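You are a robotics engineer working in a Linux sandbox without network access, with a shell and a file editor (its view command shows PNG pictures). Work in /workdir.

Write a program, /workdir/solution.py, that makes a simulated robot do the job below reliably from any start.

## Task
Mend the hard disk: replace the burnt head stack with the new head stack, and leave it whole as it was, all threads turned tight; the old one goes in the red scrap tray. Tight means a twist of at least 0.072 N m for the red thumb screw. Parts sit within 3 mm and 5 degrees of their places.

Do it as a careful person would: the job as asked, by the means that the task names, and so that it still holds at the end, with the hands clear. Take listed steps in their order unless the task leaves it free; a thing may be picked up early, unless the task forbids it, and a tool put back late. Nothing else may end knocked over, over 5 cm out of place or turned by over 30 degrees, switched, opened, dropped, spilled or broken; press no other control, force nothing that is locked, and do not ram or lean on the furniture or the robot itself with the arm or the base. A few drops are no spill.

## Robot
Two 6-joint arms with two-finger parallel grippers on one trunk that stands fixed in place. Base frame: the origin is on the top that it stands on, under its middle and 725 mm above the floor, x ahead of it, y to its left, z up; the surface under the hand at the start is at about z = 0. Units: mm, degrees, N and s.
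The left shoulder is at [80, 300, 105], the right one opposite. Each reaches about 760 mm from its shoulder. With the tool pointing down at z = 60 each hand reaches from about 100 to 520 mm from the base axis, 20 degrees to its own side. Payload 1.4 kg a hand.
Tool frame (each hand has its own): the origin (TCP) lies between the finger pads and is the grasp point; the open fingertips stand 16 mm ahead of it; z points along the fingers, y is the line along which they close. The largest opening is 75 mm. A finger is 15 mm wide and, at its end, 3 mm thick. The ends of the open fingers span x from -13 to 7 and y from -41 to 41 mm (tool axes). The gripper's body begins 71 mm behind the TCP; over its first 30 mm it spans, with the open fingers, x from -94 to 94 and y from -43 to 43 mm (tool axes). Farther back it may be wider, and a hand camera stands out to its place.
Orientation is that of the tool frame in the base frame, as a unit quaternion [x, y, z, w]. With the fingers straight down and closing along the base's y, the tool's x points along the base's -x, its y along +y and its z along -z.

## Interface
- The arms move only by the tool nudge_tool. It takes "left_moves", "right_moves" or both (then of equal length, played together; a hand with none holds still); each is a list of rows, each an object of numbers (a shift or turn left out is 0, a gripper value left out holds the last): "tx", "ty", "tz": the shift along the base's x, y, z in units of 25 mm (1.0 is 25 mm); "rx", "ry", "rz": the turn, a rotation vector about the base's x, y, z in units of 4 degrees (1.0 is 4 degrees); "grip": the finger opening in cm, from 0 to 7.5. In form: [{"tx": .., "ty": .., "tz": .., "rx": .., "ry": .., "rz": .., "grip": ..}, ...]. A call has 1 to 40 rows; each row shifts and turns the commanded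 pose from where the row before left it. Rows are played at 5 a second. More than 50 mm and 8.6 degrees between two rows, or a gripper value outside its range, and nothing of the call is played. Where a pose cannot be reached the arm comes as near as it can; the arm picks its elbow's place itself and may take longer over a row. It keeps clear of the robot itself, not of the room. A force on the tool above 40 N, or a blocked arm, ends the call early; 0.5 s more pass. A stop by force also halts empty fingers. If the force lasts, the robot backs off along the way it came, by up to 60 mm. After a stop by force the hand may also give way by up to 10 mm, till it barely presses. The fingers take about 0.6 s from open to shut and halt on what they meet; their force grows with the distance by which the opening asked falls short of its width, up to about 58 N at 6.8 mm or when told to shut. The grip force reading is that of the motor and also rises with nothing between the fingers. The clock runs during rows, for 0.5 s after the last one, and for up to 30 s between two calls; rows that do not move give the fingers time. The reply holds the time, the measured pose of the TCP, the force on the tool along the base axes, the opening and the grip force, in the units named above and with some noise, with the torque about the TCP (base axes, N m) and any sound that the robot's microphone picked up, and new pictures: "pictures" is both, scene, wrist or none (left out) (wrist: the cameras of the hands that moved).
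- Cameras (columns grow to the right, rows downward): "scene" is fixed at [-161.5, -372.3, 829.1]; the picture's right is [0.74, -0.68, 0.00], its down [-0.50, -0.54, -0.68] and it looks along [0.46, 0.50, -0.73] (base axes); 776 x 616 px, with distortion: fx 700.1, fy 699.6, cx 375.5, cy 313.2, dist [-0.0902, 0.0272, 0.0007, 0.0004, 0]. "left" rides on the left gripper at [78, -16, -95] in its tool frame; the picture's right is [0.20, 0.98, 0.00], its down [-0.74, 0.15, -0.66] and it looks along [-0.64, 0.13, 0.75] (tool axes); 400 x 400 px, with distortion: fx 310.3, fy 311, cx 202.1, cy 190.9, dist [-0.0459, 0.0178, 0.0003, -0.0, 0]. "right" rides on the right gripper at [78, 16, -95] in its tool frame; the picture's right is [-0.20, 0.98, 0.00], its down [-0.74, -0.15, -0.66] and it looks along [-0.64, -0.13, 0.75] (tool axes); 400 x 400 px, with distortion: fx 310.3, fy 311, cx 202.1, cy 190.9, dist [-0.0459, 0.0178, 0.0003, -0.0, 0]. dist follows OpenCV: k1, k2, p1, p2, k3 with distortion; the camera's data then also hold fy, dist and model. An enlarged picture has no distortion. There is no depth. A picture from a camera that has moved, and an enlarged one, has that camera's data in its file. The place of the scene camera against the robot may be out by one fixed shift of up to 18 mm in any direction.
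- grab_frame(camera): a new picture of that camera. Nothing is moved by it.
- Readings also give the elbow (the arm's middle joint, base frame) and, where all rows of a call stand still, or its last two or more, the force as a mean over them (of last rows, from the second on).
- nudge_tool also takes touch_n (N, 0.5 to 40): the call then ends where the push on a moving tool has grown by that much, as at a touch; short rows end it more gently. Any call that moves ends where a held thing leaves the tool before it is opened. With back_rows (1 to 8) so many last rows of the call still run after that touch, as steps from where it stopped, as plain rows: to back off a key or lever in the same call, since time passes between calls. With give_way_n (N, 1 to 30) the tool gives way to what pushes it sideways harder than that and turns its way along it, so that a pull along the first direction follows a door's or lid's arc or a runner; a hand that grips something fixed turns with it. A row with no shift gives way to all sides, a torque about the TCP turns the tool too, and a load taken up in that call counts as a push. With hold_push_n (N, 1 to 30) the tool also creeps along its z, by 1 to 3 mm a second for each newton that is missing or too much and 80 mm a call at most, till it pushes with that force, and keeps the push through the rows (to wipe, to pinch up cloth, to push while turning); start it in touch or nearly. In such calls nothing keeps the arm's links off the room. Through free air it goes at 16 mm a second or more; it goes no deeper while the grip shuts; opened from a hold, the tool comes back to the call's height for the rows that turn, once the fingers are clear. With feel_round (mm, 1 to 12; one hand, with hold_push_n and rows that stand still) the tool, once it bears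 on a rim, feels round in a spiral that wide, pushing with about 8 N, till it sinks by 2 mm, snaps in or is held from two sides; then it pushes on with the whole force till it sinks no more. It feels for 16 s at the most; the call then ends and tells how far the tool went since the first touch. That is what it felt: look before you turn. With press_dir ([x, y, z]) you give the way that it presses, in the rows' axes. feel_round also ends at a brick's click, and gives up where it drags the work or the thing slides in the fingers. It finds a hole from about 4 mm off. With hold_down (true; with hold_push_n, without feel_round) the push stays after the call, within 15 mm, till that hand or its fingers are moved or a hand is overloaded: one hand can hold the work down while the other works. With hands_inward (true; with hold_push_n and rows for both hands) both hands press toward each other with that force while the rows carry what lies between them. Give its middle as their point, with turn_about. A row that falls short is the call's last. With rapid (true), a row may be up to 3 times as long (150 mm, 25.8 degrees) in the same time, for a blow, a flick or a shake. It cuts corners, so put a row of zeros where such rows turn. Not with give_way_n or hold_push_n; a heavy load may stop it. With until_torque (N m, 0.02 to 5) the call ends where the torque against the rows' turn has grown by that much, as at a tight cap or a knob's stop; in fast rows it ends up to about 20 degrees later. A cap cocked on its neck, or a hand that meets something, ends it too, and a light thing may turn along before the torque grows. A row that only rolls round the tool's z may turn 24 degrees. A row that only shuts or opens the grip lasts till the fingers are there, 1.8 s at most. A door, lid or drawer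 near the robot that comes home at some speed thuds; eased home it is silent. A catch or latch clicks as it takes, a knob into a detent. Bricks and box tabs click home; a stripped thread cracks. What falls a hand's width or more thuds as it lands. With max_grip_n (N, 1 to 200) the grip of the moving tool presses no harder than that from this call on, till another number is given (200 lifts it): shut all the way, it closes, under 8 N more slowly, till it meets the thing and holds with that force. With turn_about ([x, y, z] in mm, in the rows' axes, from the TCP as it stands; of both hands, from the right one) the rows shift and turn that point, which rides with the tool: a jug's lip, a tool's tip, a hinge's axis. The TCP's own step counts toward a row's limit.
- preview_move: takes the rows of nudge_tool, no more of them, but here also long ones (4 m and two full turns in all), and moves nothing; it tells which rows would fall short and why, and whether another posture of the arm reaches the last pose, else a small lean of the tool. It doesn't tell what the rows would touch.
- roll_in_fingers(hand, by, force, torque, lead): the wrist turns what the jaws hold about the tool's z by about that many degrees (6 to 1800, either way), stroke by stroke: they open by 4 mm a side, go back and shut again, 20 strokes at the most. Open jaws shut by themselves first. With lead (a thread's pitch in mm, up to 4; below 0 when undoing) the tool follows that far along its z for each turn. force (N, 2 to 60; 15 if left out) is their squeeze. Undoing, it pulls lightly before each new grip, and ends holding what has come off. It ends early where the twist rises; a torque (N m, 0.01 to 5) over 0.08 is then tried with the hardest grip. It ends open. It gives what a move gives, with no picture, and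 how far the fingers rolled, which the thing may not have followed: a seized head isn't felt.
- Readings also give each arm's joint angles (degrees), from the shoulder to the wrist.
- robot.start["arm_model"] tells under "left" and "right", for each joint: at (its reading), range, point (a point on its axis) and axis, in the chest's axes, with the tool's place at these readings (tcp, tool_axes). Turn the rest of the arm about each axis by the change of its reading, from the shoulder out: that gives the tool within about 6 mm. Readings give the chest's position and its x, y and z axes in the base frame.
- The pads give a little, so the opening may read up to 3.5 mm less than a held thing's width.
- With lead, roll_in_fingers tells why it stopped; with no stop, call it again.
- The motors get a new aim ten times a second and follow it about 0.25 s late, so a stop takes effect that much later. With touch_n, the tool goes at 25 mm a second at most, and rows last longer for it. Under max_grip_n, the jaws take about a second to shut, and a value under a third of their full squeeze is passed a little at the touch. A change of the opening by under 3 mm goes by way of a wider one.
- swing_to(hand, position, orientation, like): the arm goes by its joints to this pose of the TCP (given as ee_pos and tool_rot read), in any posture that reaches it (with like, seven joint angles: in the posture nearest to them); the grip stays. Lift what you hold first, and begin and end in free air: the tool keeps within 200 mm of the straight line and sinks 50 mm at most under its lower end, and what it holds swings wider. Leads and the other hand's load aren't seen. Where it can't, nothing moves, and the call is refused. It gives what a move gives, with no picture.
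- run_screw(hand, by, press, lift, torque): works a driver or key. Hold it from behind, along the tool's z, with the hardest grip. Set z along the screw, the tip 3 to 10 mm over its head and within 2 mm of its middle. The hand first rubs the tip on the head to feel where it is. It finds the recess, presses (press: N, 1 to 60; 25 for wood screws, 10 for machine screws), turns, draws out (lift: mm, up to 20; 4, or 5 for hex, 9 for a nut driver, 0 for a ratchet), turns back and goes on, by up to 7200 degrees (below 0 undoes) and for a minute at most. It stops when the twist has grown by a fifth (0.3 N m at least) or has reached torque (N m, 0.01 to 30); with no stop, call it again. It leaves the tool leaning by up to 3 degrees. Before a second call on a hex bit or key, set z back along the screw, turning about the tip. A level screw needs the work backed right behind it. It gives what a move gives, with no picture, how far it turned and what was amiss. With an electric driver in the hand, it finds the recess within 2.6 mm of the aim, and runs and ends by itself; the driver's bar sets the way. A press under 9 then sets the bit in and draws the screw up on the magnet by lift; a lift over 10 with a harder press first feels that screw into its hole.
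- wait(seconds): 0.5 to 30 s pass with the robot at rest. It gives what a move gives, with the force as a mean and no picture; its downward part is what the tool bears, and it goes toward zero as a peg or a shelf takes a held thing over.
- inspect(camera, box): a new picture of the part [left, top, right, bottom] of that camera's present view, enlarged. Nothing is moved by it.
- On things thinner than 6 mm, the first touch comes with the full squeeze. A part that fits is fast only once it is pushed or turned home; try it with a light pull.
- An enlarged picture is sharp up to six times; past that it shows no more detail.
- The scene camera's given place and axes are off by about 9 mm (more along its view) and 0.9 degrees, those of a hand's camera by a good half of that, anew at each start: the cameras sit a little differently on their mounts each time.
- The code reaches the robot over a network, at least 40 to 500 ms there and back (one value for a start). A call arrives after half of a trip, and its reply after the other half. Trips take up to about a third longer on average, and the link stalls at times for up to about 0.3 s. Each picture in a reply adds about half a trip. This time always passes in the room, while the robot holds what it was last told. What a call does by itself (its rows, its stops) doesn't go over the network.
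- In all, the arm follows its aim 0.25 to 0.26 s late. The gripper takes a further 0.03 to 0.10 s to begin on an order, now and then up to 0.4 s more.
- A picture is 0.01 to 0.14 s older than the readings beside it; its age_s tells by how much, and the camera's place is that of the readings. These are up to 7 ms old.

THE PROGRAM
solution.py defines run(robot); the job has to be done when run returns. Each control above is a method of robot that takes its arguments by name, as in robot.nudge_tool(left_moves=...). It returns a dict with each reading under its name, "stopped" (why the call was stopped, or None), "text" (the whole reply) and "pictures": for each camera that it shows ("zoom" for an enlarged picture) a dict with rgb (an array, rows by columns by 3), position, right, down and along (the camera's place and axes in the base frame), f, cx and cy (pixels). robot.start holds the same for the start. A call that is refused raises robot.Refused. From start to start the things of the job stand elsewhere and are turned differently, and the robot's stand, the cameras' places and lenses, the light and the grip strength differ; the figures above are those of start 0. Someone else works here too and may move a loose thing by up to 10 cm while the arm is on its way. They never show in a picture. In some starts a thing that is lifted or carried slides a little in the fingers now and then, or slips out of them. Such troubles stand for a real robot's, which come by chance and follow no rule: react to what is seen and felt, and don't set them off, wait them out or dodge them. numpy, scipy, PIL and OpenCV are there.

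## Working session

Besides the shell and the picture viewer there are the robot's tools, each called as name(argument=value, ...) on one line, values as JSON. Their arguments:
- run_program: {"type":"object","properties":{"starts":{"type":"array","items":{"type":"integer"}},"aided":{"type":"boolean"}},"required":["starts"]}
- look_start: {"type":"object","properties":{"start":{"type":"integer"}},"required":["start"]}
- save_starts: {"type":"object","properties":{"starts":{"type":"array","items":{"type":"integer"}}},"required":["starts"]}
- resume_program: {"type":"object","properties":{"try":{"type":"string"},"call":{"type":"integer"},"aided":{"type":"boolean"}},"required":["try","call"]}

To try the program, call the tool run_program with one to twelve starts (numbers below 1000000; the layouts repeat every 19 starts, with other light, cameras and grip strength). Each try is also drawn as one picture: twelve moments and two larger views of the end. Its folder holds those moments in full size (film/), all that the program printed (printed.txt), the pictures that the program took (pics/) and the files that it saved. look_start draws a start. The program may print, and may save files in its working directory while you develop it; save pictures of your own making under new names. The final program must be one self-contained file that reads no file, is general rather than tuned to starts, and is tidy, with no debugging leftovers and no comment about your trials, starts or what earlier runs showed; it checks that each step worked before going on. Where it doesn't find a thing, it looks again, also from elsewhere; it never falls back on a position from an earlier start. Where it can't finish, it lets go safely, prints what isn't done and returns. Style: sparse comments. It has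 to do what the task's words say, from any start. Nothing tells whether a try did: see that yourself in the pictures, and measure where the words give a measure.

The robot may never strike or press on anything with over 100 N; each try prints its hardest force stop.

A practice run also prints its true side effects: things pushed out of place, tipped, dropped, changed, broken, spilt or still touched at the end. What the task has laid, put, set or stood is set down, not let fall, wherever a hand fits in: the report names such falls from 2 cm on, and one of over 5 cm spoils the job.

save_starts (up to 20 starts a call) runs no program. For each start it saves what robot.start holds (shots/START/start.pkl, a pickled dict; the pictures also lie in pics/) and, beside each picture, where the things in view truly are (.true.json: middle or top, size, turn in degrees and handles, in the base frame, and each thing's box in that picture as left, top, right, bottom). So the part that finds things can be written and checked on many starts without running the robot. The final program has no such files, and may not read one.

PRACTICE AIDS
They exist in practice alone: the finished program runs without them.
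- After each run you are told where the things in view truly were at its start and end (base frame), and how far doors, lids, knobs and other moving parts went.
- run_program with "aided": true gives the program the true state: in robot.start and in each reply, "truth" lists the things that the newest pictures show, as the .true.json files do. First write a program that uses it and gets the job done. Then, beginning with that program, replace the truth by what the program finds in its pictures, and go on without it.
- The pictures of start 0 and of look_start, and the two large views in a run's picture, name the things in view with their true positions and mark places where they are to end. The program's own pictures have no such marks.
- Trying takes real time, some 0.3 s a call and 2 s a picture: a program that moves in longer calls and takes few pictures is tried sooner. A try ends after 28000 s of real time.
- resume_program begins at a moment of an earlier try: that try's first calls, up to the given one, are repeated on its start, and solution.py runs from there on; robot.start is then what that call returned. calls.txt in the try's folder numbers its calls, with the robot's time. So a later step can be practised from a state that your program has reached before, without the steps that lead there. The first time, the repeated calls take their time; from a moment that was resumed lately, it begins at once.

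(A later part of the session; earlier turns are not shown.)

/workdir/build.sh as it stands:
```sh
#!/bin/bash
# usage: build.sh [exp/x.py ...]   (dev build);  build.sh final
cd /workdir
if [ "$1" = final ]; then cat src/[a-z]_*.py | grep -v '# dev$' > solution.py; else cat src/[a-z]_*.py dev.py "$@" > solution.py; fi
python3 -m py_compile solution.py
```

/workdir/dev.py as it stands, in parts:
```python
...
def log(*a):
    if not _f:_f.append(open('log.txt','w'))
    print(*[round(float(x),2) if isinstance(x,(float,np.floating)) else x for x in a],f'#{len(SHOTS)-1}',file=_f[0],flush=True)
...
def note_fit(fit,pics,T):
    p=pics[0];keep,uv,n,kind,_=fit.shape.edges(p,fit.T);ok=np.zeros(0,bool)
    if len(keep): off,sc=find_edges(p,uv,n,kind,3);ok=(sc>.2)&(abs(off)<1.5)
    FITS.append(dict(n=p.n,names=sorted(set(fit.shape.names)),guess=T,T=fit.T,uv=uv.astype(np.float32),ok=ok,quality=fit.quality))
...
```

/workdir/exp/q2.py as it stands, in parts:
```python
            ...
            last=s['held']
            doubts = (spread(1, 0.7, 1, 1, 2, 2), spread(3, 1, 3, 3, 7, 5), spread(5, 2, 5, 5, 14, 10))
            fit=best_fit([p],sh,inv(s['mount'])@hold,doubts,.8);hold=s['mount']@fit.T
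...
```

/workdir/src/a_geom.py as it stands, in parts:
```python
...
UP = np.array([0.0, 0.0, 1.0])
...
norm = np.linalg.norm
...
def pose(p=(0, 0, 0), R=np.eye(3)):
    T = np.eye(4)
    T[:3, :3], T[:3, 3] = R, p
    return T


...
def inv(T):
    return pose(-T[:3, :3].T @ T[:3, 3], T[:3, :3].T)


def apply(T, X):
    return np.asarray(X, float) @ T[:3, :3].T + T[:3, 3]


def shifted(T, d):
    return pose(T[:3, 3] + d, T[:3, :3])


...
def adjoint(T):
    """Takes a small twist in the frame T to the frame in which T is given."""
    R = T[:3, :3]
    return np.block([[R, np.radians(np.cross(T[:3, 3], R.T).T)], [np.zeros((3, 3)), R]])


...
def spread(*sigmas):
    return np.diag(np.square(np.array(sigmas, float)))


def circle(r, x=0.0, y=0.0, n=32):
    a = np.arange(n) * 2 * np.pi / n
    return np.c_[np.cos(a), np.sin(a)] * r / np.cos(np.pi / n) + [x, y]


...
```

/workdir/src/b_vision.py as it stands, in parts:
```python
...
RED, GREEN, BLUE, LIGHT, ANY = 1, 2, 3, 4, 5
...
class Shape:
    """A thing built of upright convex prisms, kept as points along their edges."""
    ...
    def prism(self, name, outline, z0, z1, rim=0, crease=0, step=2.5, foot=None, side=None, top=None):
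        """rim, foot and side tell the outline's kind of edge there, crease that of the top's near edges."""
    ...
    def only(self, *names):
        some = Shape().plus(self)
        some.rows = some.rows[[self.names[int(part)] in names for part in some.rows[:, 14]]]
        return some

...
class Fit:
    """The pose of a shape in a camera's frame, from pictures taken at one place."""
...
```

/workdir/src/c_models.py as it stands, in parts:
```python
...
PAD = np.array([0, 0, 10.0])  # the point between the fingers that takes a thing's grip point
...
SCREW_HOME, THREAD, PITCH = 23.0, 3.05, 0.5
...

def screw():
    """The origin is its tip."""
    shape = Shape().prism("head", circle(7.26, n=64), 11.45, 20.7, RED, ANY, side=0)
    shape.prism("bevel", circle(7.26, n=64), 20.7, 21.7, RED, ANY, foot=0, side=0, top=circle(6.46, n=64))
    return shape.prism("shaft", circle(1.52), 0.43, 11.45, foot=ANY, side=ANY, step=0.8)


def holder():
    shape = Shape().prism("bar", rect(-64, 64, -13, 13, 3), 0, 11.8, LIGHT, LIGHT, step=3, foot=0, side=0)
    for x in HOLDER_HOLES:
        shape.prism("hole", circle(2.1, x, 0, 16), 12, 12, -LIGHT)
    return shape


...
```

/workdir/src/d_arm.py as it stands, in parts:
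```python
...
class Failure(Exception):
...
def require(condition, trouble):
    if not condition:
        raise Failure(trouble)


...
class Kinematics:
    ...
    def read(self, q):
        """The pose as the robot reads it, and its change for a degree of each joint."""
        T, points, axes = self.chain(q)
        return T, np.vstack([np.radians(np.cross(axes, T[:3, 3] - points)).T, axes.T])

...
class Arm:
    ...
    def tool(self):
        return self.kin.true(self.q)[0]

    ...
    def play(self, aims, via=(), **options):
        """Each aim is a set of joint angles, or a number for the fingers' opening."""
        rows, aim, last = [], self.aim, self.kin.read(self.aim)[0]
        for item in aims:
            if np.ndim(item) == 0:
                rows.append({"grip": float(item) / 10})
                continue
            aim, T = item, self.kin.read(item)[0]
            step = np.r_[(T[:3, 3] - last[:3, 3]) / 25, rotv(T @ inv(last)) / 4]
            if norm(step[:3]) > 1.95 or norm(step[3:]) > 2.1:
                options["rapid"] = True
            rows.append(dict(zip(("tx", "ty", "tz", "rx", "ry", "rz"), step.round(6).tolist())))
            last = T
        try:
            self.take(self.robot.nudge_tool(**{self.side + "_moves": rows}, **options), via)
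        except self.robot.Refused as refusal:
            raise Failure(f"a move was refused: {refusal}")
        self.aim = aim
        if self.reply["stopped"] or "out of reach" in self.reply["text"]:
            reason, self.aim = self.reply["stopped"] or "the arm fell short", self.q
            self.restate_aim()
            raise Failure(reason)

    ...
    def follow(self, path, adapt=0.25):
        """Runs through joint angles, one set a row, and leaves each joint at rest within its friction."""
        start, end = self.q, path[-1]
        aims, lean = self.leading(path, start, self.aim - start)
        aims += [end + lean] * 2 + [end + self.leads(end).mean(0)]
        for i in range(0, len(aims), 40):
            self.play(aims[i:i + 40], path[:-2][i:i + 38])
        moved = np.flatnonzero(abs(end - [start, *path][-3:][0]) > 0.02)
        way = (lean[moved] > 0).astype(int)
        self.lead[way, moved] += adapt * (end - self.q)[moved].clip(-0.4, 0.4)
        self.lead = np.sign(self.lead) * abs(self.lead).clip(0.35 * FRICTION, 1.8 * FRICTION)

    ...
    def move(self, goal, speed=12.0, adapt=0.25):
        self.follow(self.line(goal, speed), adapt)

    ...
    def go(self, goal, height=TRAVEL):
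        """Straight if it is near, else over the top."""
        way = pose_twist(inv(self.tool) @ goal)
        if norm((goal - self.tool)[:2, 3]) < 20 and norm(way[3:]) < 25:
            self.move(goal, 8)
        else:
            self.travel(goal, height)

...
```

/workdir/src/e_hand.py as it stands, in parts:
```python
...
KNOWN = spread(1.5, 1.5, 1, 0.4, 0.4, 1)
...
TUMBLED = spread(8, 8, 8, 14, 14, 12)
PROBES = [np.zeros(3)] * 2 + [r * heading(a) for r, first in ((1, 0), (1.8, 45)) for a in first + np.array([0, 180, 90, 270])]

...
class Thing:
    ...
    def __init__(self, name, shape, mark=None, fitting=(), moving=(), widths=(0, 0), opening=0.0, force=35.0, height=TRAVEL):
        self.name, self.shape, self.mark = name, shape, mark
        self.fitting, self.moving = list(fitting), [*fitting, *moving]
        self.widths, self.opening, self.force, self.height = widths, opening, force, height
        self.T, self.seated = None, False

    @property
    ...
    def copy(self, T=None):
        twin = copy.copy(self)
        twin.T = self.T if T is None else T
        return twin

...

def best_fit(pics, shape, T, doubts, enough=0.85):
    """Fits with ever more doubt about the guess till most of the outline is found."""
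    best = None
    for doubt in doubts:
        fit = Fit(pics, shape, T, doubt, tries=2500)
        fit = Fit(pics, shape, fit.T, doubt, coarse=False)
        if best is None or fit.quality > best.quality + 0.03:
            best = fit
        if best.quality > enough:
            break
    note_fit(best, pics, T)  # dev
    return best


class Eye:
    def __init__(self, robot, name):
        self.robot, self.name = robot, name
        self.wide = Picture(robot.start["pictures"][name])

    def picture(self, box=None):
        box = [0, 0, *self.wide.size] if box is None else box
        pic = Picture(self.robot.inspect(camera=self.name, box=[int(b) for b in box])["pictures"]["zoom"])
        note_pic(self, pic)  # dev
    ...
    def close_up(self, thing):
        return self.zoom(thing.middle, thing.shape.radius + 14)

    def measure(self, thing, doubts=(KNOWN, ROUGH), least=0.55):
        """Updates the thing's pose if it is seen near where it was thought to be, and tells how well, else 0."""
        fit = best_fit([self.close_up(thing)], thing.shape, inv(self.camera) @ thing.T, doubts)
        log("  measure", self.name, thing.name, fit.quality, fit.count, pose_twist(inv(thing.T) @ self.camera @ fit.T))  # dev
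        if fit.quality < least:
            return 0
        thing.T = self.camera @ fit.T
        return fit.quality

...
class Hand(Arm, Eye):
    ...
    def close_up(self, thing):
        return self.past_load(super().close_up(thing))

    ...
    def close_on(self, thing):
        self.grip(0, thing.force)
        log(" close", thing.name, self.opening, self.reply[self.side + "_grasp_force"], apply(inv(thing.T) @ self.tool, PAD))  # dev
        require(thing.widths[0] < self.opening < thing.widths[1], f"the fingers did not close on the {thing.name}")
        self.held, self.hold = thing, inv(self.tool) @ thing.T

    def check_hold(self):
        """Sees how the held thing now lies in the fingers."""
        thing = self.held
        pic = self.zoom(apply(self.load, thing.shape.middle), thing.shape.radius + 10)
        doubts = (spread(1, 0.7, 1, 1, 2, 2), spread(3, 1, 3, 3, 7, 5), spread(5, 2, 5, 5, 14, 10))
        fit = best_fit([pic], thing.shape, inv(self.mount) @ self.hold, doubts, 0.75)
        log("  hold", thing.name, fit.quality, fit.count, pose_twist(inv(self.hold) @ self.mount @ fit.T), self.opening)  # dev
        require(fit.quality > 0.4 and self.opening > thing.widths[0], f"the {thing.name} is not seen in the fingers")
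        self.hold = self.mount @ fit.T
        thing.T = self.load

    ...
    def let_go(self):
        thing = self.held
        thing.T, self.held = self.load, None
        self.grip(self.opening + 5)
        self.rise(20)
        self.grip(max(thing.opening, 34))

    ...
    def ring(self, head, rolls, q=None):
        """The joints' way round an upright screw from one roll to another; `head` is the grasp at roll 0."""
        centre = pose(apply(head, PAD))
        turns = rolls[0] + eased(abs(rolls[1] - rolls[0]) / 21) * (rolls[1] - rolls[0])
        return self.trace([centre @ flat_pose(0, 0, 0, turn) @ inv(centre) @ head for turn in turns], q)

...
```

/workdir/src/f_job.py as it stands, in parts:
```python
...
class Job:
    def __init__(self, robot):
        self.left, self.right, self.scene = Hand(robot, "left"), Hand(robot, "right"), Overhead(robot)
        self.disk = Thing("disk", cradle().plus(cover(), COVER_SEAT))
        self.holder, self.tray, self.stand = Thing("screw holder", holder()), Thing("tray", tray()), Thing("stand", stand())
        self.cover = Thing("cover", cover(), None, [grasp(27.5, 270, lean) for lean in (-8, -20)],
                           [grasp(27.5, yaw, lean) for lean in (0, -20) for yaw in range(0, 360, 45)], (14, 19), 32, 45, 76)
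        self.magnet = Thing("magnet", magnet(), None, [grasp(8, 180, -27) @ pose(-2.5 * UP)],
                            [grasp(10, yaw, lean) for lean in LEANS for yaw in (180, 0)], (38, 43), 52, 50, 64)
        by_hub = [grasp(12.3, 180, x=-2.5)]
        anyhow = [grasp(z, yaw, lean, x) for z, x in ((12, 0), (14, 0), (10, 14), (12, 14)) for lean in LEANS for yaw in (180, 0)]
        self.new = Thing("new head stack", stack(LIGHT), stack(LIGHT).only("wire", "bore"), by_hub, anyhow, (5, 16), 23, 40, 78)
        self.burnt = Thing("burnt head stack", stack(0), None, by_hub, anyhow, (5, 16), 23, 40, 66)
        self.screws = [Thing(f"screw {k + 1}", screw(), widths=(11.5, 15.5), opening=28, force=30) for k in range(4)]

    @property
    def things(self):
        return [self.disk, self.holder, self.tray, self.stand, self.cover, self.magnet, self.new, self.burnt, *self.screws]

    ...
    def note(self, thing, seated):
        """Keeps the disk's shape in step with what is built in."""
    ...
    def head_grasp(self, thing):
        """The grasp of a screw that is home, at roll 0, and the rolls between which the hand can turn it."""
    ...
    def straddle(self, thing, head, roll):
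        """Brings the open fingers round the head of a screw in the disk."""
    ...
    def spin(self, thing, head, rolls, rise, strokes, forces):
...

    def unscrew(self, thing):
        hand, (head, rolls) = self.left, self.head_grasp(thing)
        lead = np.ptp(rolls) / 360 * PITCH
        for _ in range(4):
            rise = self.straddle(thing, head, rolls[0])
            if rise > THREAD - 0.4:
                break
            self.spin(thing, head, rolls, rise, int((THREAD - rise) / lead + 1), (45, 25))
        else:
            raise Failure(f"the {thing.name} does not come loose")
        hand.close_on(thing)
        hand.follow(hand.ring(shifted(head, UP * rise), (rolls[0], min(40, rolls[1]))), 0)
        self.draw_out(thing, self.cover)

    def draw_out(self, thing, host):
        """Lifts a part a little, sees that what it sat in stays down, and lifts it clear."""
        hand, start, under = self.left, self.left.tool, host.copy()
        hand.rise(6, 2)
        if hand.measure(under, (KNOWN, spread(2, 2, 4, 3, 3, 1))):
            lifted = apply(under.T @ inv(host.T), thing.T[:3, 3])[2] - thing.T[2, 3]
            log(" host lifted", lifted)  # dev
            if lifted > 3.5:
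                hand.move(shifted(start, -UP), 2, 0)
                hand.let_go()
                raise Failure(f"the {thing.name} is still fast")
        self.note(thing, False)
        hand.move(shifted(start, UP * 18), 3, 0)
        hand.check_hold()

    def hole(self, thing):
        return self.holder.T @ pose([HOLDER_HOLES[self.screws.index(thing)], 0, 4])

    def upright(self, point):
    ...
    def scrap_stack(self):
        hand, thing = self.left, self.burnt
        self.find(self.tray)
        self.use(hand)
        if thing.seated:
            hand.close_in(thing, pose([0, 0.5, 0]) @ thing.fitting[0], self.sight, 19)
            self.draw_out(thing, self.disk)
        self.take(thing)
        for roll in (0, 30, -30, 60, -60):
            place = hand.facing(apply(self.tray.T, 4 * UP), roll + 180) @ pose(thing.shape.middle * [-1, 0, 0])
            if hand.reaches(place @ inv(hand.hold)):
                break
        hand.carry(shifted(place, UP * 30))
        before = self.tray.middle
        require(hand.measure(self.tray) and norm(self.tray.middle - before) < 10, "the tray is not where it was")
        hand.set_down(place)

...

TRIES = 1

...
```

View /workdir/v/a.jpg

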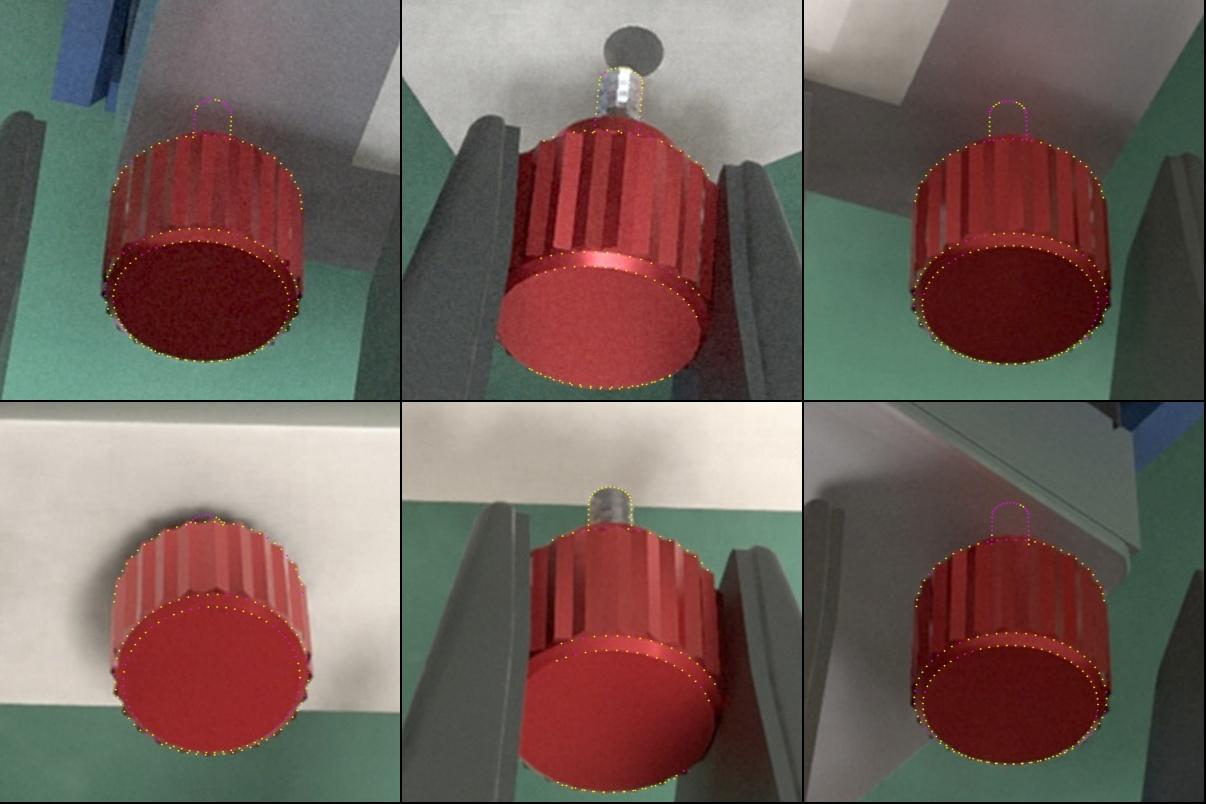

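```bash
cd /workdir && cat > ed.py <<'E'
def sub(f,*pairs):
    p='/workdir/src/'+f if not f.startswith('/') else f
    import glob;p=glob.glob(p+'*')[0];s=open(p).read()
    for a,b in zip(pairs[::2],pairs[1::2]):
        if isinstance(a,tuple):
            i=s.index(a[0]);j=s.index(a[1],i+1) if a[1] else len(s);s=s[:i]+b+s[j:]
        else:
            assert s.count(a)==1,(s.count(a),a);s=s.replace(a,b)
    open(p,'w').write(s)
E
python3 - <<'E'
from ed import sub
sub('c_',('def screw():','def holder():'),'''def screw():
    """The origin is its tip."""
    shape = Shape().prism("head", circle(7.32, n=64), 11.35, 21, RED, ANY, side=0, top=circle(7.12, n=64))
    shape.prism("head", circle(7.12, n=64), 21, 21.6, RED, ANY, foot=0, side=0, top=circle(6.46, n=64))
    shape.prism("collar", circle(4.8), 8, 11.35, foot=RED)
    return shape.prism("shaft", circle(1.5), 0.35, 8, foot=ANY, side=ANY, step=0.8)


''')
sub('d_','''            if norm(step[:3]) > 1.95 or norm(step[3:]) > 2.1:
                options["rapid"] = True
            rows.append(dict(zip(("tx", "ty", "tz", "rx", "ry", "rz"), step.round(6).tolist())))
''','''            length = max(norm(step[:3]) / 1.95, norm(step[3:]) / 2.1)
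            if length > 1:
                options["rapid"] = True
            parts = int(length / 3) + 1
            rows += [dict(zip(("tx", "ty", "tz", "rx", "ry", "rz"), (step / parts).round(6).tolist()))] * parts
''','''        for i in range(0, len(aims), 40):
            self.play(aims[i:i + 40], path[:-2][i:i + 38])''','''        for i in range(0, len(aims), 36):
            self.play(aims[i:i + 36], path[:-2][i:i + 34])''')
sub('e_',('def best_fit','class Eye'),'''def best_fit(pics, shape, T, doubts, enough=0.85, best=None):
    """Fits with ever more doubt about the guess till most of the outline is found."""
    for doubt in doubts:
        if best is None or best.quality < enough:
            fit = Fit(pics, shape, T, doubt, tries=2500)
            fit = Fit(pics, shape, fit.T, doubt, coarse=False)
            if best is None or fit.quality > best.quality + 0.04:
                best = fit
    note_fit(best, pics, T)  # dev
    return best


''',
'''        self.T, self.seated = None, False
''','''        self.showing, self.T, self.seated = shape, None, False
''',
'best_fit([self.close_up(thing)], thing.shape,','best_fit([self.close_up(thing)], thing.showing,',
('        doubts = (spread(1, 0.7, 1, 1, 2, 2)','        log("  hold"'),'''        H, T = adjoint(inv(self.hold) @ pose(PAD)), inv(self.mount) @ self.hold
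        doubts = [H @ slide @ H.T for slide in SLIDES]
        fit = best_fit([pic], thing.shape, T, doubts, 0.75, Fit([pic], thing.shape, T, doubts[0], coarse=False))
''',
'PROBES =','''SLIDES = spread(0.6, 0.5, 0.6, 0.5, 1, 1), spread(2.5, 0.7, 2.5, 2, 6, 4), spread(5, 1.5, 5, 8, 14, 10)
PROBES =''')
sub('f_',('    def unscrew','    def hole('),'''    def unscrew(self, thing):
        hand, (head, rolls) = self.left, self.head_grasp(thing)
        lead, rise = np.ptp(rolls) / 360 * PITCH, self.straddle(thing, head, rolls[0])
        for _ in range(4):
            self.spin(thing, head, rolls, rise, max(2, int((THREAD - rise) / lead + 2)), (45, 25))
            rise = self.straddle(thing, head, rolls[0])
            if rise > THREAD - 0.5:
                hand.close_on(thing)
                hand.follow(hand.ring(shifted(head, UP * rise), (rolls[0], min(40, rolls[1]))), 0)
                if self.draw_out(thing, self.cover):
                    return
                rise = self.straddle(thing, head, rolls[0])
        raise Failure(f"the {thing.name} does not come loose")

    def draw_out(self, thing, host):
        """Lifts the held part out. If what it sat in comes along, sets both back and lets go."""
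        hand, start, under = self.left, self.left.tool, host.copy()
        hand.rise(12, 2)
        lifted = start[2, 3] + 12.5 - hand.tool[2, 3]
        if hand.measure(under, (KNOWN, spread(2, 2, 4, 3, 3, 1))):
            lifted = apply(under.T @ inv(host.T), thing.T[:3, 3])[2] - thing.T[2, 3]
        log(" host lifted", lifted, start[2, 3] + 12 - hand.tool[2, 3])  # dev
        if lifted > 3:
            hand.move(shifted(start, -UP), 2, 0)
            hand.let_go()
            return False
        self.note(thing, False)
        hand.move(shifted(start, UP * 18), 3, 0)
        hand.check_hold()
        return True

''','''            self.draw_out(thing, self.disk)
''','''            require(self.draw_out(thing, self.disk), "the burnt head stack sticks")
''','''for k in range(4)]

    @property''','''for k in range(4)]
        for thing in self.screws:
            thing.showing = thing.shape.only("head")

    @property''','TRIES = 1','TRIES = 2')
E
./build.sh exp/r_full.py
```

```text
(no output)
```

run_program(starts=[0,2,3,7,8,11,17], aided=true)

```text
start 0: the program ran to its end; ended at 702 s after 255 calls; force stops 0; side effects: none; picture: runs/024_start0/film.png
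truly, at the start (base frame, mm): new head stack middle [102.0, 44.0, 7.0], turned 82.0 degrees; hard disk cover middle [260.0, 0.0, 32.0], turned -90.0 degrees; red thumb screw middle [194.0, 44.0, 34.0], turned -90.0 degrees; red thumb screw middle [326.0, 43.0, 34.0], turned -90.0 degrees; red thumb screw middle [194.0, -43.0, 34.0], turned -90.0 degrees; red thumb screw middle [326.0, -44.0, 34.0], turned -90.0 degrees; red scrap tray top [395.0, 160.0, 4.0], turned -90.0 degrees; slim laptop drive middle [415.0, -350.0, 23.0], turned -90.0 degrees; red scrap tray middle [395.0, 160.0, 12.0], turned -90.0 degrees; yellow shock pad middle [410.0, -445.0, 3.0], turned -96.0 degrees; orange sealing frame middle [252.0, -355.0, 7.0], turned -88.0 degrees; screw holder middle [290.0, 165.0, 6.0], turned -90.0 degrees; head stack stand middle [208.0, 165.0, 12.0], turned -90.0 degrees; rugged case shell middle [260.0, -520.0, 23.0], turned -90.0 degrees; portable drive leaflet middle [584.0, -520.0, 133.0], turned -90.0 degrees; hard disk leaflet middle [573.0, -45.0, 133.0], turned -89.0 degrees
truly, at the end (base frame, mm): new head stack middle [129.0, 106.0, 7.0], turned 0.0 degrees; hard disk cover middle [261.0, 1.0, 32.0], turned -90.0 degrees; red thumb screw middle [291.0, 117.0, 15.0], turned -46.0 degrees; red thumb screw middle [305.0, 29.0, 38.0], turned -177.0 degrees; red thumb screw middle [290.0, 181.0, 15.0], turned -32.0 degrees; red thumb screw middle [291.0, 149.0, 15.0], turned 23.0 degrees; red scrap tray top [395.0, 160.0, 4.0], turned -90.0 degrees; folded teal t-shirt middle [224.0, 578.0, 29.0], turned -89.0 degrees; folded teal t-shirt middle [231.0, 581.0, 9.0], turned -91.0 degrees; rugged case lid middle [252.0, -685.0, 6.0], turned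 -92.0 degrees; rugged case shell middle [260.0, -520.0, 23.0], turned -90.0 degrees; orange sealing frame middle [252.0, -355.0, 7.0], turned -88.0 degrees; yellow shock pad middle [410.0, -445.0, 3.0], turned -96.0 degrees; slim laptop drive middle [415.0, -350.0, 23.0], turned -90.0 degrees; portable drive leaflet middle [584.0, -520.0, 133.0], turned -90.0 degrees
Trouble in the step 'take out screw 4': the screw 4 is not seen.
Trouble in the step 'take out screw 4': the screw 4 is not seen.
Not done: take out screw 4; take off the cover; take off the magnet; put the burnt head stack in the tray; fit the new head stack; fit the magnet; fit the cover; fit and tighten screw 1; fit and tighten screw 2; fit and tighten screw 3; fit and tighten screw 4.

start 2: the program ran to its end; ended at 270 s after 120 calls; force stops 0; side effects: none; picture: runs/024_start2/film.png
truly, at the start (base frame, mm): new head stack middle [90.0, 79.0, 12.0], turned 1.0 degrees; hard disk cover middle [260.0, 0.0, 32.0], turned -90.0 degrees; red thumb screw middle [194.0, 44.0, 34.0], turned -90.0 degrees; red thumb screw middle [326.0, 43.0, 34.0], turned -90.0 degrees; red thumb screw middle [194.0, -43.0, 34.0], turned -90.0 degrees; red thumb screw middle [326.0, -44.0, 34.0], turned -90.0 degrees; red scrap tray top [403.0, 46.0, 4.0], turned -95.0 degrees; slim laptop drive middle [415.0, -350.0, 23.0], turned -90.0 degrees; yellow shock pad middle [410.0, -445.0, 3.0], turned -96.0 degrees; orange sealing frame middle [252.0, -355.0, 7.0], turned -88.0 degrees; screw holder middle [290.0, 165.0, 6.0], turned -90.0 degrees; red scrap tray middle [403.0, 46.0, 12.0], turned -95.0 degrees; portable drive leaflet middle [584.0, -520.0, 133.0], turned -90.0 degrees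; hard disk leaflet middle [589.0, 25.0, 133.0], turned -91.0 degrees; hard disk body middle [260.0, 0.0, 17.0], turned -90.0 degrees; folded teal t-shirt middle [224.0, 578.0, 29.0], turned -89.0 degrees
truly, at the end (base frame, mm): new head stack middle [166.0, 107.0, 7.0], turned -90.0 degrees; hard disk cover middle [260.0, 0.0, 32.0], turned -90.0 degrees; red thumb screw middle [290.0, 117.0, 15.0], turned 2.0 degrees; red thumb screw middle [326.0, 44.0, 34.0], turned -90.0 degrees; red thumb screw middle [194.0, -43.0, 34.0], turned -90.0 degrees; red thumb screw middle [326.0, -43.0, 34.0], turned -90.0 degrees; red scrap tray top [403.0, 46.0, 4.0], turned -95.0 degrees; folded teal t-shirt middle [224.0, 578.0, 29.0], turned -89.0 degrees; folded teal t-shirt middle [231.0, 581.0, 9.0], turned -91.0 degrees; rugged case shell middle [260.0, -520.0, 23.0], turned -90.0 degrees; rugged case lid middle [252.0, -685.0, 6.0], turned -92.0 degrees; bridge board middle [390.0, -520.0, 8.0], turned -85.0 degrees; orange sealing frame middle [252.0, -355.0, 7.0], turned -88.0 degrees; yellow shock pad middle [410.0, -445.0, 3.0], turned -96.0 degrees; slim laptop drive middle [415.0, -350.0, 23.0], turned -90.0 degrees; drive rest middle [415.0, -350.0, 9.0], turned -90.0 degrees
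Trouble in the step 'take out screw 2': the disk is not seen.
Trouble in the step 'take out screw 2': the disk is not seen.
Not done: take out screw 2; take out screw 3; take out screw 4; take off the cover; take off the magnet; put the burnt head stack in the tray; fit the new head stack; fit the magnet; fit the cover; fit and tighten screw 1; fit and tighten screw 2; fit and tighten screw 3; fit and tighten screw 4.

start 3: the program ran to its end; ended at 872 s after 404 calls; force stops 0; side effects: hd screw is still touched; picture: runs/024_start3/film.png
truly, at the start (base frame, mm): new head stack middle [267.0, -53.0, 7.0], turned -31.0 degrees; hard disk cover middle [260.0, 100.0, 32.0], turned -90.0 degrees; red thumb screw middle [194.0, 144.0, 34.0], turned -90.0 degrees; red thumb screw middle [326.0, 143.0, 34.0], turned -90.0 degrees; red thumb screw middle [194.0, 57.0, 34.0], turned -90.0 degrees; red thumb screw middle [326.0, 56.0, 34.0], turned -90.0 degrees; red scrap tray top [419.0, 122.0, 4.0], turned 93.0 degrees; slim laptop drive middle [415.0, -250.0, 23.0], turned -90.0 degrees; drive rest middle [415.0, -250.0, 9.0], turned -90.0 degrees; yellow shock pad middle [410.0, -345.0, 3.0], turned -96.0 degrees; screw holder middle [290.0, 265.0, 6.0], turned -90.0 degrees; bridge board middle [390.0, -420.0, 8.0], turned -85.0 degrees; orange sealing frame middle [252.0, -255.0, 7.0], turned -88.0 degrees; red scrap tray middle [419.0, 122.0, 12.0], turned 93.0 degrees; rugged case shell middle [260.0, -420.0, 23.0], turned -90.0 degrees; head stack stand middle [208.0, 265.0, 12.0], turned -90.0 degrees
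truly, at the end (base frame, mm): new head stack middle [267.0, -53.0, 7.0], turned -31.0 degrees; hard disk cover middle [259.0, 101.0, 32.0], turned -90.0 degrees; red thumb screw middle [288.0, 313.0, 15.0], turned 28.0 degrees; red thumb screw middle [174.0, 619.0, 93.0], turned -121.0 degrees; red thumb screw middle [288.0, 248.0, 15.0], turned 31.0 degrees; red thumb screw middle [287.0, 281.0, 15.0], turned -173.0 degrees; red scrap tray top [419.0, 122.0, 4.0], turned 93.0 degrees; folded teal t-shirt middle [224.0, 678.0, 29.0], turned -89.0 degrees; folded teal t-shirt middle [231.0, 681.0, 9.0], turned -91.0 degrees; rugged case lid middle [252.0, -585.0, 6.0], turned -92.0 degrees; rugged case shell middle [260.0, -420.0, 23.0], turned -90.0 degrees; bridge board middle [390.0, -420.0, 8.0], turned -85.0 degrees; head stack stand middle [208.0, 265.0, 12.0], turned -90.0 degrees; yellow shock pad middle [410.0, -345.0, 3.0], turned -96.0 degrees; orange sealing frame middle [252.0, -255.0, 7.0], turned -88.0 degrees; screw holder middle [288.0, 265.0, 6.0], turned -89.0 degrees
Trouble in the step 'take out screw 4': the screw 4 does not go into its place.
Trouble in the step 'take out screw 4': the screw 4 does not go into its place.
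Not done: take out screw 4; take off the cover; take off the magnet; put the burnt head stack in the tray; fit the new head stack; fit the magnet; fit the cover; fit and tighten screw 1; fit and tighten screw 2; fit and tighten screw 3; fit and tighten screw 4.

start 7: the program ran to its end; ended at 1860 s after 804 calls; force stops 0; side effects: none; picture: runs/024_start7/film.png
truly, at the start (base frame, mm): new head stack middle [278.0, 132.0, 13.0], turned -90.0 degrees; hard disk cover middle [260.0, 0.0, 32.0], turned -90.0 degrees; red thumb screw middle [194.0, 44.0, 34.0], turned -90.0 degrees; red thumb screw middle [326.0, 43.0, 34.0], turned -90.0 degrees; red thumb screw middle [194.0, -43.0, 34.0], turned -90.0 degrees; red thumb screw middle [326.0, -44.0, 34.0], turned -90.0 degrees; red scrap tray top [395.0, 160.0, 4.0], turned -90.0 degrees; slim laptop drive middle [415.0, -350.0, 23.0], turned -90.0 degrees; red scrap tray middle [395.0, 160.0, 12.0], turned -90.0 degrees; yellow shock pad middle [410.0, -445.0, 3.0], turned -96.0 degrees; orange sealing frame middle [252.0, -355.0, 7.0], turned -88.0 degrees; screw holder middle [299.0, 156.0, 6.0], turned -87.0 degrees; head stack stand middle [208.0, 165.0, 12.0], turned -90.0 degrees; bridge board middle [390.0, -520.0, 8.0], turned -85.0 degrees; rugged case shell middle [260.0, -520.0, 23.0], turned -90.0 degrees; portable drive leaflet middle [584.0, -520.0, 133.0], turned -90.0 degrees
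truly, at the end (base frame, mm): hard disk cover middle [260.0, 0.0, 32.0], turned -90.0 degrees; red thumb screw middle [194.0, 44.0, 34.0], turned -100.0 degrees; red thumb screw middle [326.0, 44.0, 34.0], turned -72.0 degrees; red thumb screw middle [194.0, -43.0, 34.0], turned -158.0 degrees; red thumb screw middle [326.0, -43.0, 34.0], turned 141.0 degrees; burnt head stack middle [402.0, 155.0, 11.0], turned 1.0 degrees; red scrap tray top [395.0, 160.0, 4.0], turned -90.0 degrees; folded teal t-shirt middle [224.0, 578.0, 29.0], turned -89.0 degrees; folded teal t-shirt middle [231.0, 581.0, 9.0], turned -91.0 degrees; rugged case lid middle [252.0, -685.0, 6.0], turned -92.0 degrees; rugged case shell middle [260.0, -520.0, 23.0], turned -90.0 degrees; orange sealing frame middle [252.0, -355.0, 7.0], turned -88.0 degrees; yellow shock pad middle [410.0, -445.0, 3.0], turned -96.0 degrees; slim laptop drive middle [415.0, -350.0, 23.0], turned -90.0 degrees; portable drive leaflet middle [584.0, -520.0, 133.0], turned -90.0 degrees
The disk is mended.

start 8: the program ran to its end; ended at 152 s after 140 calls; force stops 0; side effects: none; picture: runs/024_start8/film.png
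truly, at the start (base frame, mm): new head stack middle [312.0, 300.0, 9.0], turned 88.0 degrees; hard disk cover middle [310.0, 100.0, 32.0], turned -90.0 degrees; red thumb screw middle [244.0, 144.0, 34.0], turned -90.0 degrees; red thumb screw middle [376.0, 143.0, 34.0], turned -90.0 degrees; red thumb screw middle [244.0, 57.0, 34.0], turned -90.0 degrees; red thumb screw middle [376.0, 56.0, 34.0], turned -90.0 degrees; red scrap tray top [445.0, 260.0, 4.0], turned -90.0 degrees; red scrap tray middle [445.0, 260.0, 12.0], turned -90.0 degrees; screw holder middle [340.0, 265.0, 6.0], turned -90.0 degrees; slim laptop drive middle [465.0, -250.0, 23.0], turned -90.0 degrees; drive rest middle [465.0, -250.0, 9.0], turned -90.0 degrees; yellow shock pad middle [460.0, -345.0, 3.0], turned -96.0 degrees; orange sealing frame middle [302.0, -255.0, 7.0], turned -88.0 degrees; bridge board middle [440.0, -420.0, 8.0], turned -85.0 degrees; head stack stand middle [258.0, 265.0, 12.0], turned -90.0 degrees; rugged case shell middle [310.0, -420.0, 23.0], turned -90.0 degrees
truly, at the end (base frame, mm): new head stack middle [178.0, 606.0, 49.0], turned 70.0 degrees; hard disk cover middle [310.0, 100.0, 32.0], turned -90.0 degrees; red thumb screw middle [244.0, 144.0, 34.0], turned -90.0 degrees; red thumb screw middle [376.0, 143.0, 34.0], turned -90.0 degrees; red thumb screw middle [244.0, 57.0, 34.0], turned -90.0 degrees; red thumb screw middle [376.0, 56.0, 34.0], turned -90.0 degrees; red scrap tray top [445.0, 260.0, 4.0], turned -90.0 degrees; folded teal t-shirt middle [274.0, 678.0, 29.0], turned -89.0 degrees; folded teal t-shirt middle [281.0, 681.0, 9.0], turned -91.0 degrees; rugged case lid middle [302.0, -585.0, 6.0], turned -92.0 degrees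; head stack stand middle [258.0, 265.0, 12.0], turned -90.0 degrees; orange sealing frame middle [302.0, -255.0, 7.0], turned -88.0 degrees; screw holder middle [340.0, 265.0, 6.0], turned -90.0 degrees
Trouble in the step 'lay the new head stack ready': a pose is out of reach.
Trouble in the step 'lay the new head stack ready': the new head stack is not seen where it was.
Not done: lay the new head stack ready; find the screw holder; take out screw 1; take out screw 2; take out screw 3; take out screw 4; take off the cover; take off the magnet; put the burnt head stack in the tray; fit the new head stack; fit the magnet; fit the cover; fit and tighten screw 1; fit and tighten screw 2; fit and tighten screw 3; fit and tighten screw 4.

start 11: the program ran to its end; ended at 964 s after 474 calls; force stops 0; side effects: none; picture: runs/024_start11/film.png
truly, at the start (base frame, mm): new head stack middle [379.0, 244.0, 19.0], turned -10.0 degrees; hard disk cover middle [310.0, 50.0, 32.0], turned -90.0 degrees; red thumb screw middle [244.0, 94.0, 34.0], turned -90.0 degrees; red thumb screw middle [376.0, 93.0, 34.0], turned -90.0 degrees; red thumb screw middle [244.0, 7.0, 34.0], turned -90.0 degrees; red thumb screw middle [376.0, 6.0, 34.0], turned -90.0 degrees; red scrap tray top [470.0, 121.0, 4.0], turned 90.0 degrees; screw holder middle [386.0, 256.0, 6.0], turned -88.0 degrees; slim laptop drive middle [465.0, -300.0, 23.0], turned -90.0 degrees; orange sealing frame middle [302.0, -305.0, 7.0], turned -88.0 degrees; yellow shock pad middle [460.0, -395.0, 3.0], turned -96.0 degrees; head stack stand middle [258.0, 215.0, 12.0], turned -90.0 degrees; red scrap tray middle [470.0, 121.0, 12.0], turned 90.0 degrees; bridge board middle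 [440.0, -470.0, 8.0], turned -85.0 degrees; rugged case shell middle [310.0, -470.0, 23.0], turned -90.0 degrees; hard disk body middle [310.0, 50.0, 17.0], turned -90.0 degrees
truly, at the end (base frame, mm): new head stack middle [192.0, 164.0, 7.0], turned -90.0 degrees; hard disk cover middle [309.0, 49.0, 32.0], turned -90.0 degrees; red thumb screw middle [381.0, 302.0, 15.0], turned 27.0 degrees; red thumb screw middle [376.0, 93.0, 37.0], turned 176.0 degrees; red thumb screw middle [383.0, 240.0, 15.0], turned 165.0 degrees; red thumb screw middle [383.0, 271.0, 15.0], turned 178.0 degrees; red scrap tray top [470.0, 121.0, 4.0], turned 90.0 degrees; folded teal t-shirt middle [274.0, 628.0, 29.0], turned -89.0 degrees; folded teal t-shirt middle [281.0, 631.0, 9.0], turned -91.0 degrees; rugged case lid middle [302.0, -635.0, 6.0], turned -92.0 degrees; orange sealing frame middle [302.0, -305.0, 7.0], turned -88.0 degrees; head stack stand middle [258.0, 215.0, 12.0], turned -90.0 degrees; screw holder middle [383.0, 255.0, 6.0], turned -88.0 degrees; slim laptop drive middle [465.0, -300.0, 23.0], turned -90.0 degrees
Trouble in the step 'take out screw 3': the screw 3 does not go into its place.
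Trouble in the step 'take out screw 4': stopped in row 10 (left hand): the held thing left the tool; the commanded pose is now the measured one.
Trouble in the step 'take out screw 4': stopped in row 12 (left hand): the held thing left the tool; the commanded pose is now the measured one.
Not done: take out screw 4; take off the cover; take off the magnet; put the burnt head stack in the tray; fit the new head stack; fit the magnet; fit the cover; fit and tighten screw 1; fit and tighten screw 2; fit and tighten screw 3; fit and tighten screw 4.

start 17: the program ran to its end; ended at 71 s after 39 calls; force stops 0; side effects: none; picture: runs/024_start17/film.png
truly, at the start (base frame, mm): new head stack middle [130.0, 192.0, 9.0], turned -112.0 degrees; hard disk cover middle [260.0, 0.0, 32.0], turned -90.0 degrees; red thumb screw middle [194.0, 44.0, 34.0], turned -90.0 degrees; red thumb screw middle [326.0, 43.0, 34.0], turned -90.0 degrees; red thumb screw middle [194.0, -43.0, 34.0], turned -90.0 degrees; red thumb screw middle [326.0, -44.0, 34.0], turned -90.0 degrees; red scrap tray top [395.0, 160.0, 4.0], turned -90.0 degrees; slim laptop drive middle [415.0, -350.0, 23.0], turned -90.0 degrees; drive rest middle [415.0, -350.0, 9.0], turned -90.0 degrees; red scrap tray middle [395.0, 160.0, 12.0], turned -90.0 degrees; yellow shock pad middle [410.0, -445.0, 3.0], turned -96.0 degrees; orange sealing frame middle [252.0, -355.0, 7.0], turned -88.0 degrees; screw holder middle [290.0, 165.0, 6.0], turned -90.0 degrees; hard disk leaflet middle [571.0, 98.0, 133.0], turned -92.0 degrees; bridge board middle [390.0, -520.0, 8.0], turned -85.0 degrees; rugged case shell middle [260.0, -520.0, 23.0], turned -90.0 degrees
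truly, at the end (base frame, mm): new head stack middle [130.0, 192.0, 9.0], turned -112.0 degrees; hard disk cover middle [260.0, 0.0, 32.0], turned -90.0 degrees; red thumb screw middle [194.0, 44.0, 34.0], turned -90.0 degrees; red thumb screw middle [326.0, 43.0, 34.0], turned -90.0 degrees; red thumb screw middle [194.0, -43.0, 34.0], turned -90.0 degrees; red thumb screw middle [326.0, -44.0, 34.0], turned -90.0 degrees; red scrap tray top [395.0, 160.0, 4.0], turned -90.0 degrees; folded teal t-shirt middle [224.0, 578.0, 29.0], turned -89.0 degrees; folded teal t-shirt middle [231.0, 581.0, 9.0], turned -91.0 degrees; rugged case lid middle [252.0, -685.0, 6.0], turned -92.0 degrees; rugged case shell middle [260.0, -520.0, 23.0], turned -90.0 degrees; bridge board middle [390.0, -520.0, 8.0], turned -85.0 degrees; orange sealing frame middle [252.0, -355.0, 7.0], turned -88.0 degrees; yellow shock pad middle [410.0, -445.0, 3.0], turned -96.0 degrees; slim laptop drive middle [415.0, -350.0, 23.0], turned -90.0 degrees; portable drive leaflet middle [584.0, -520.0, 133.0], turned -90.0 degrees
Trouble in the step 'lay the new head stack ready': no hand gets at the new head stack.
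Trouble in the step 'lay the new head stack ready': no hand gets at the new head stack.
Not done: lay the new head stack ready; find the screw holder; take out screw 1; take out screw 2; take out screw 3; take out screw 4; take off the cover; take off the magnet; put the burnt head stack in the tray; fit the new head stack; fit the magnet; fit the cover; fit and tighten screw 1; fit and tighten screw 2; fit and tighten screw 3; fit and tighten screw 4.
```

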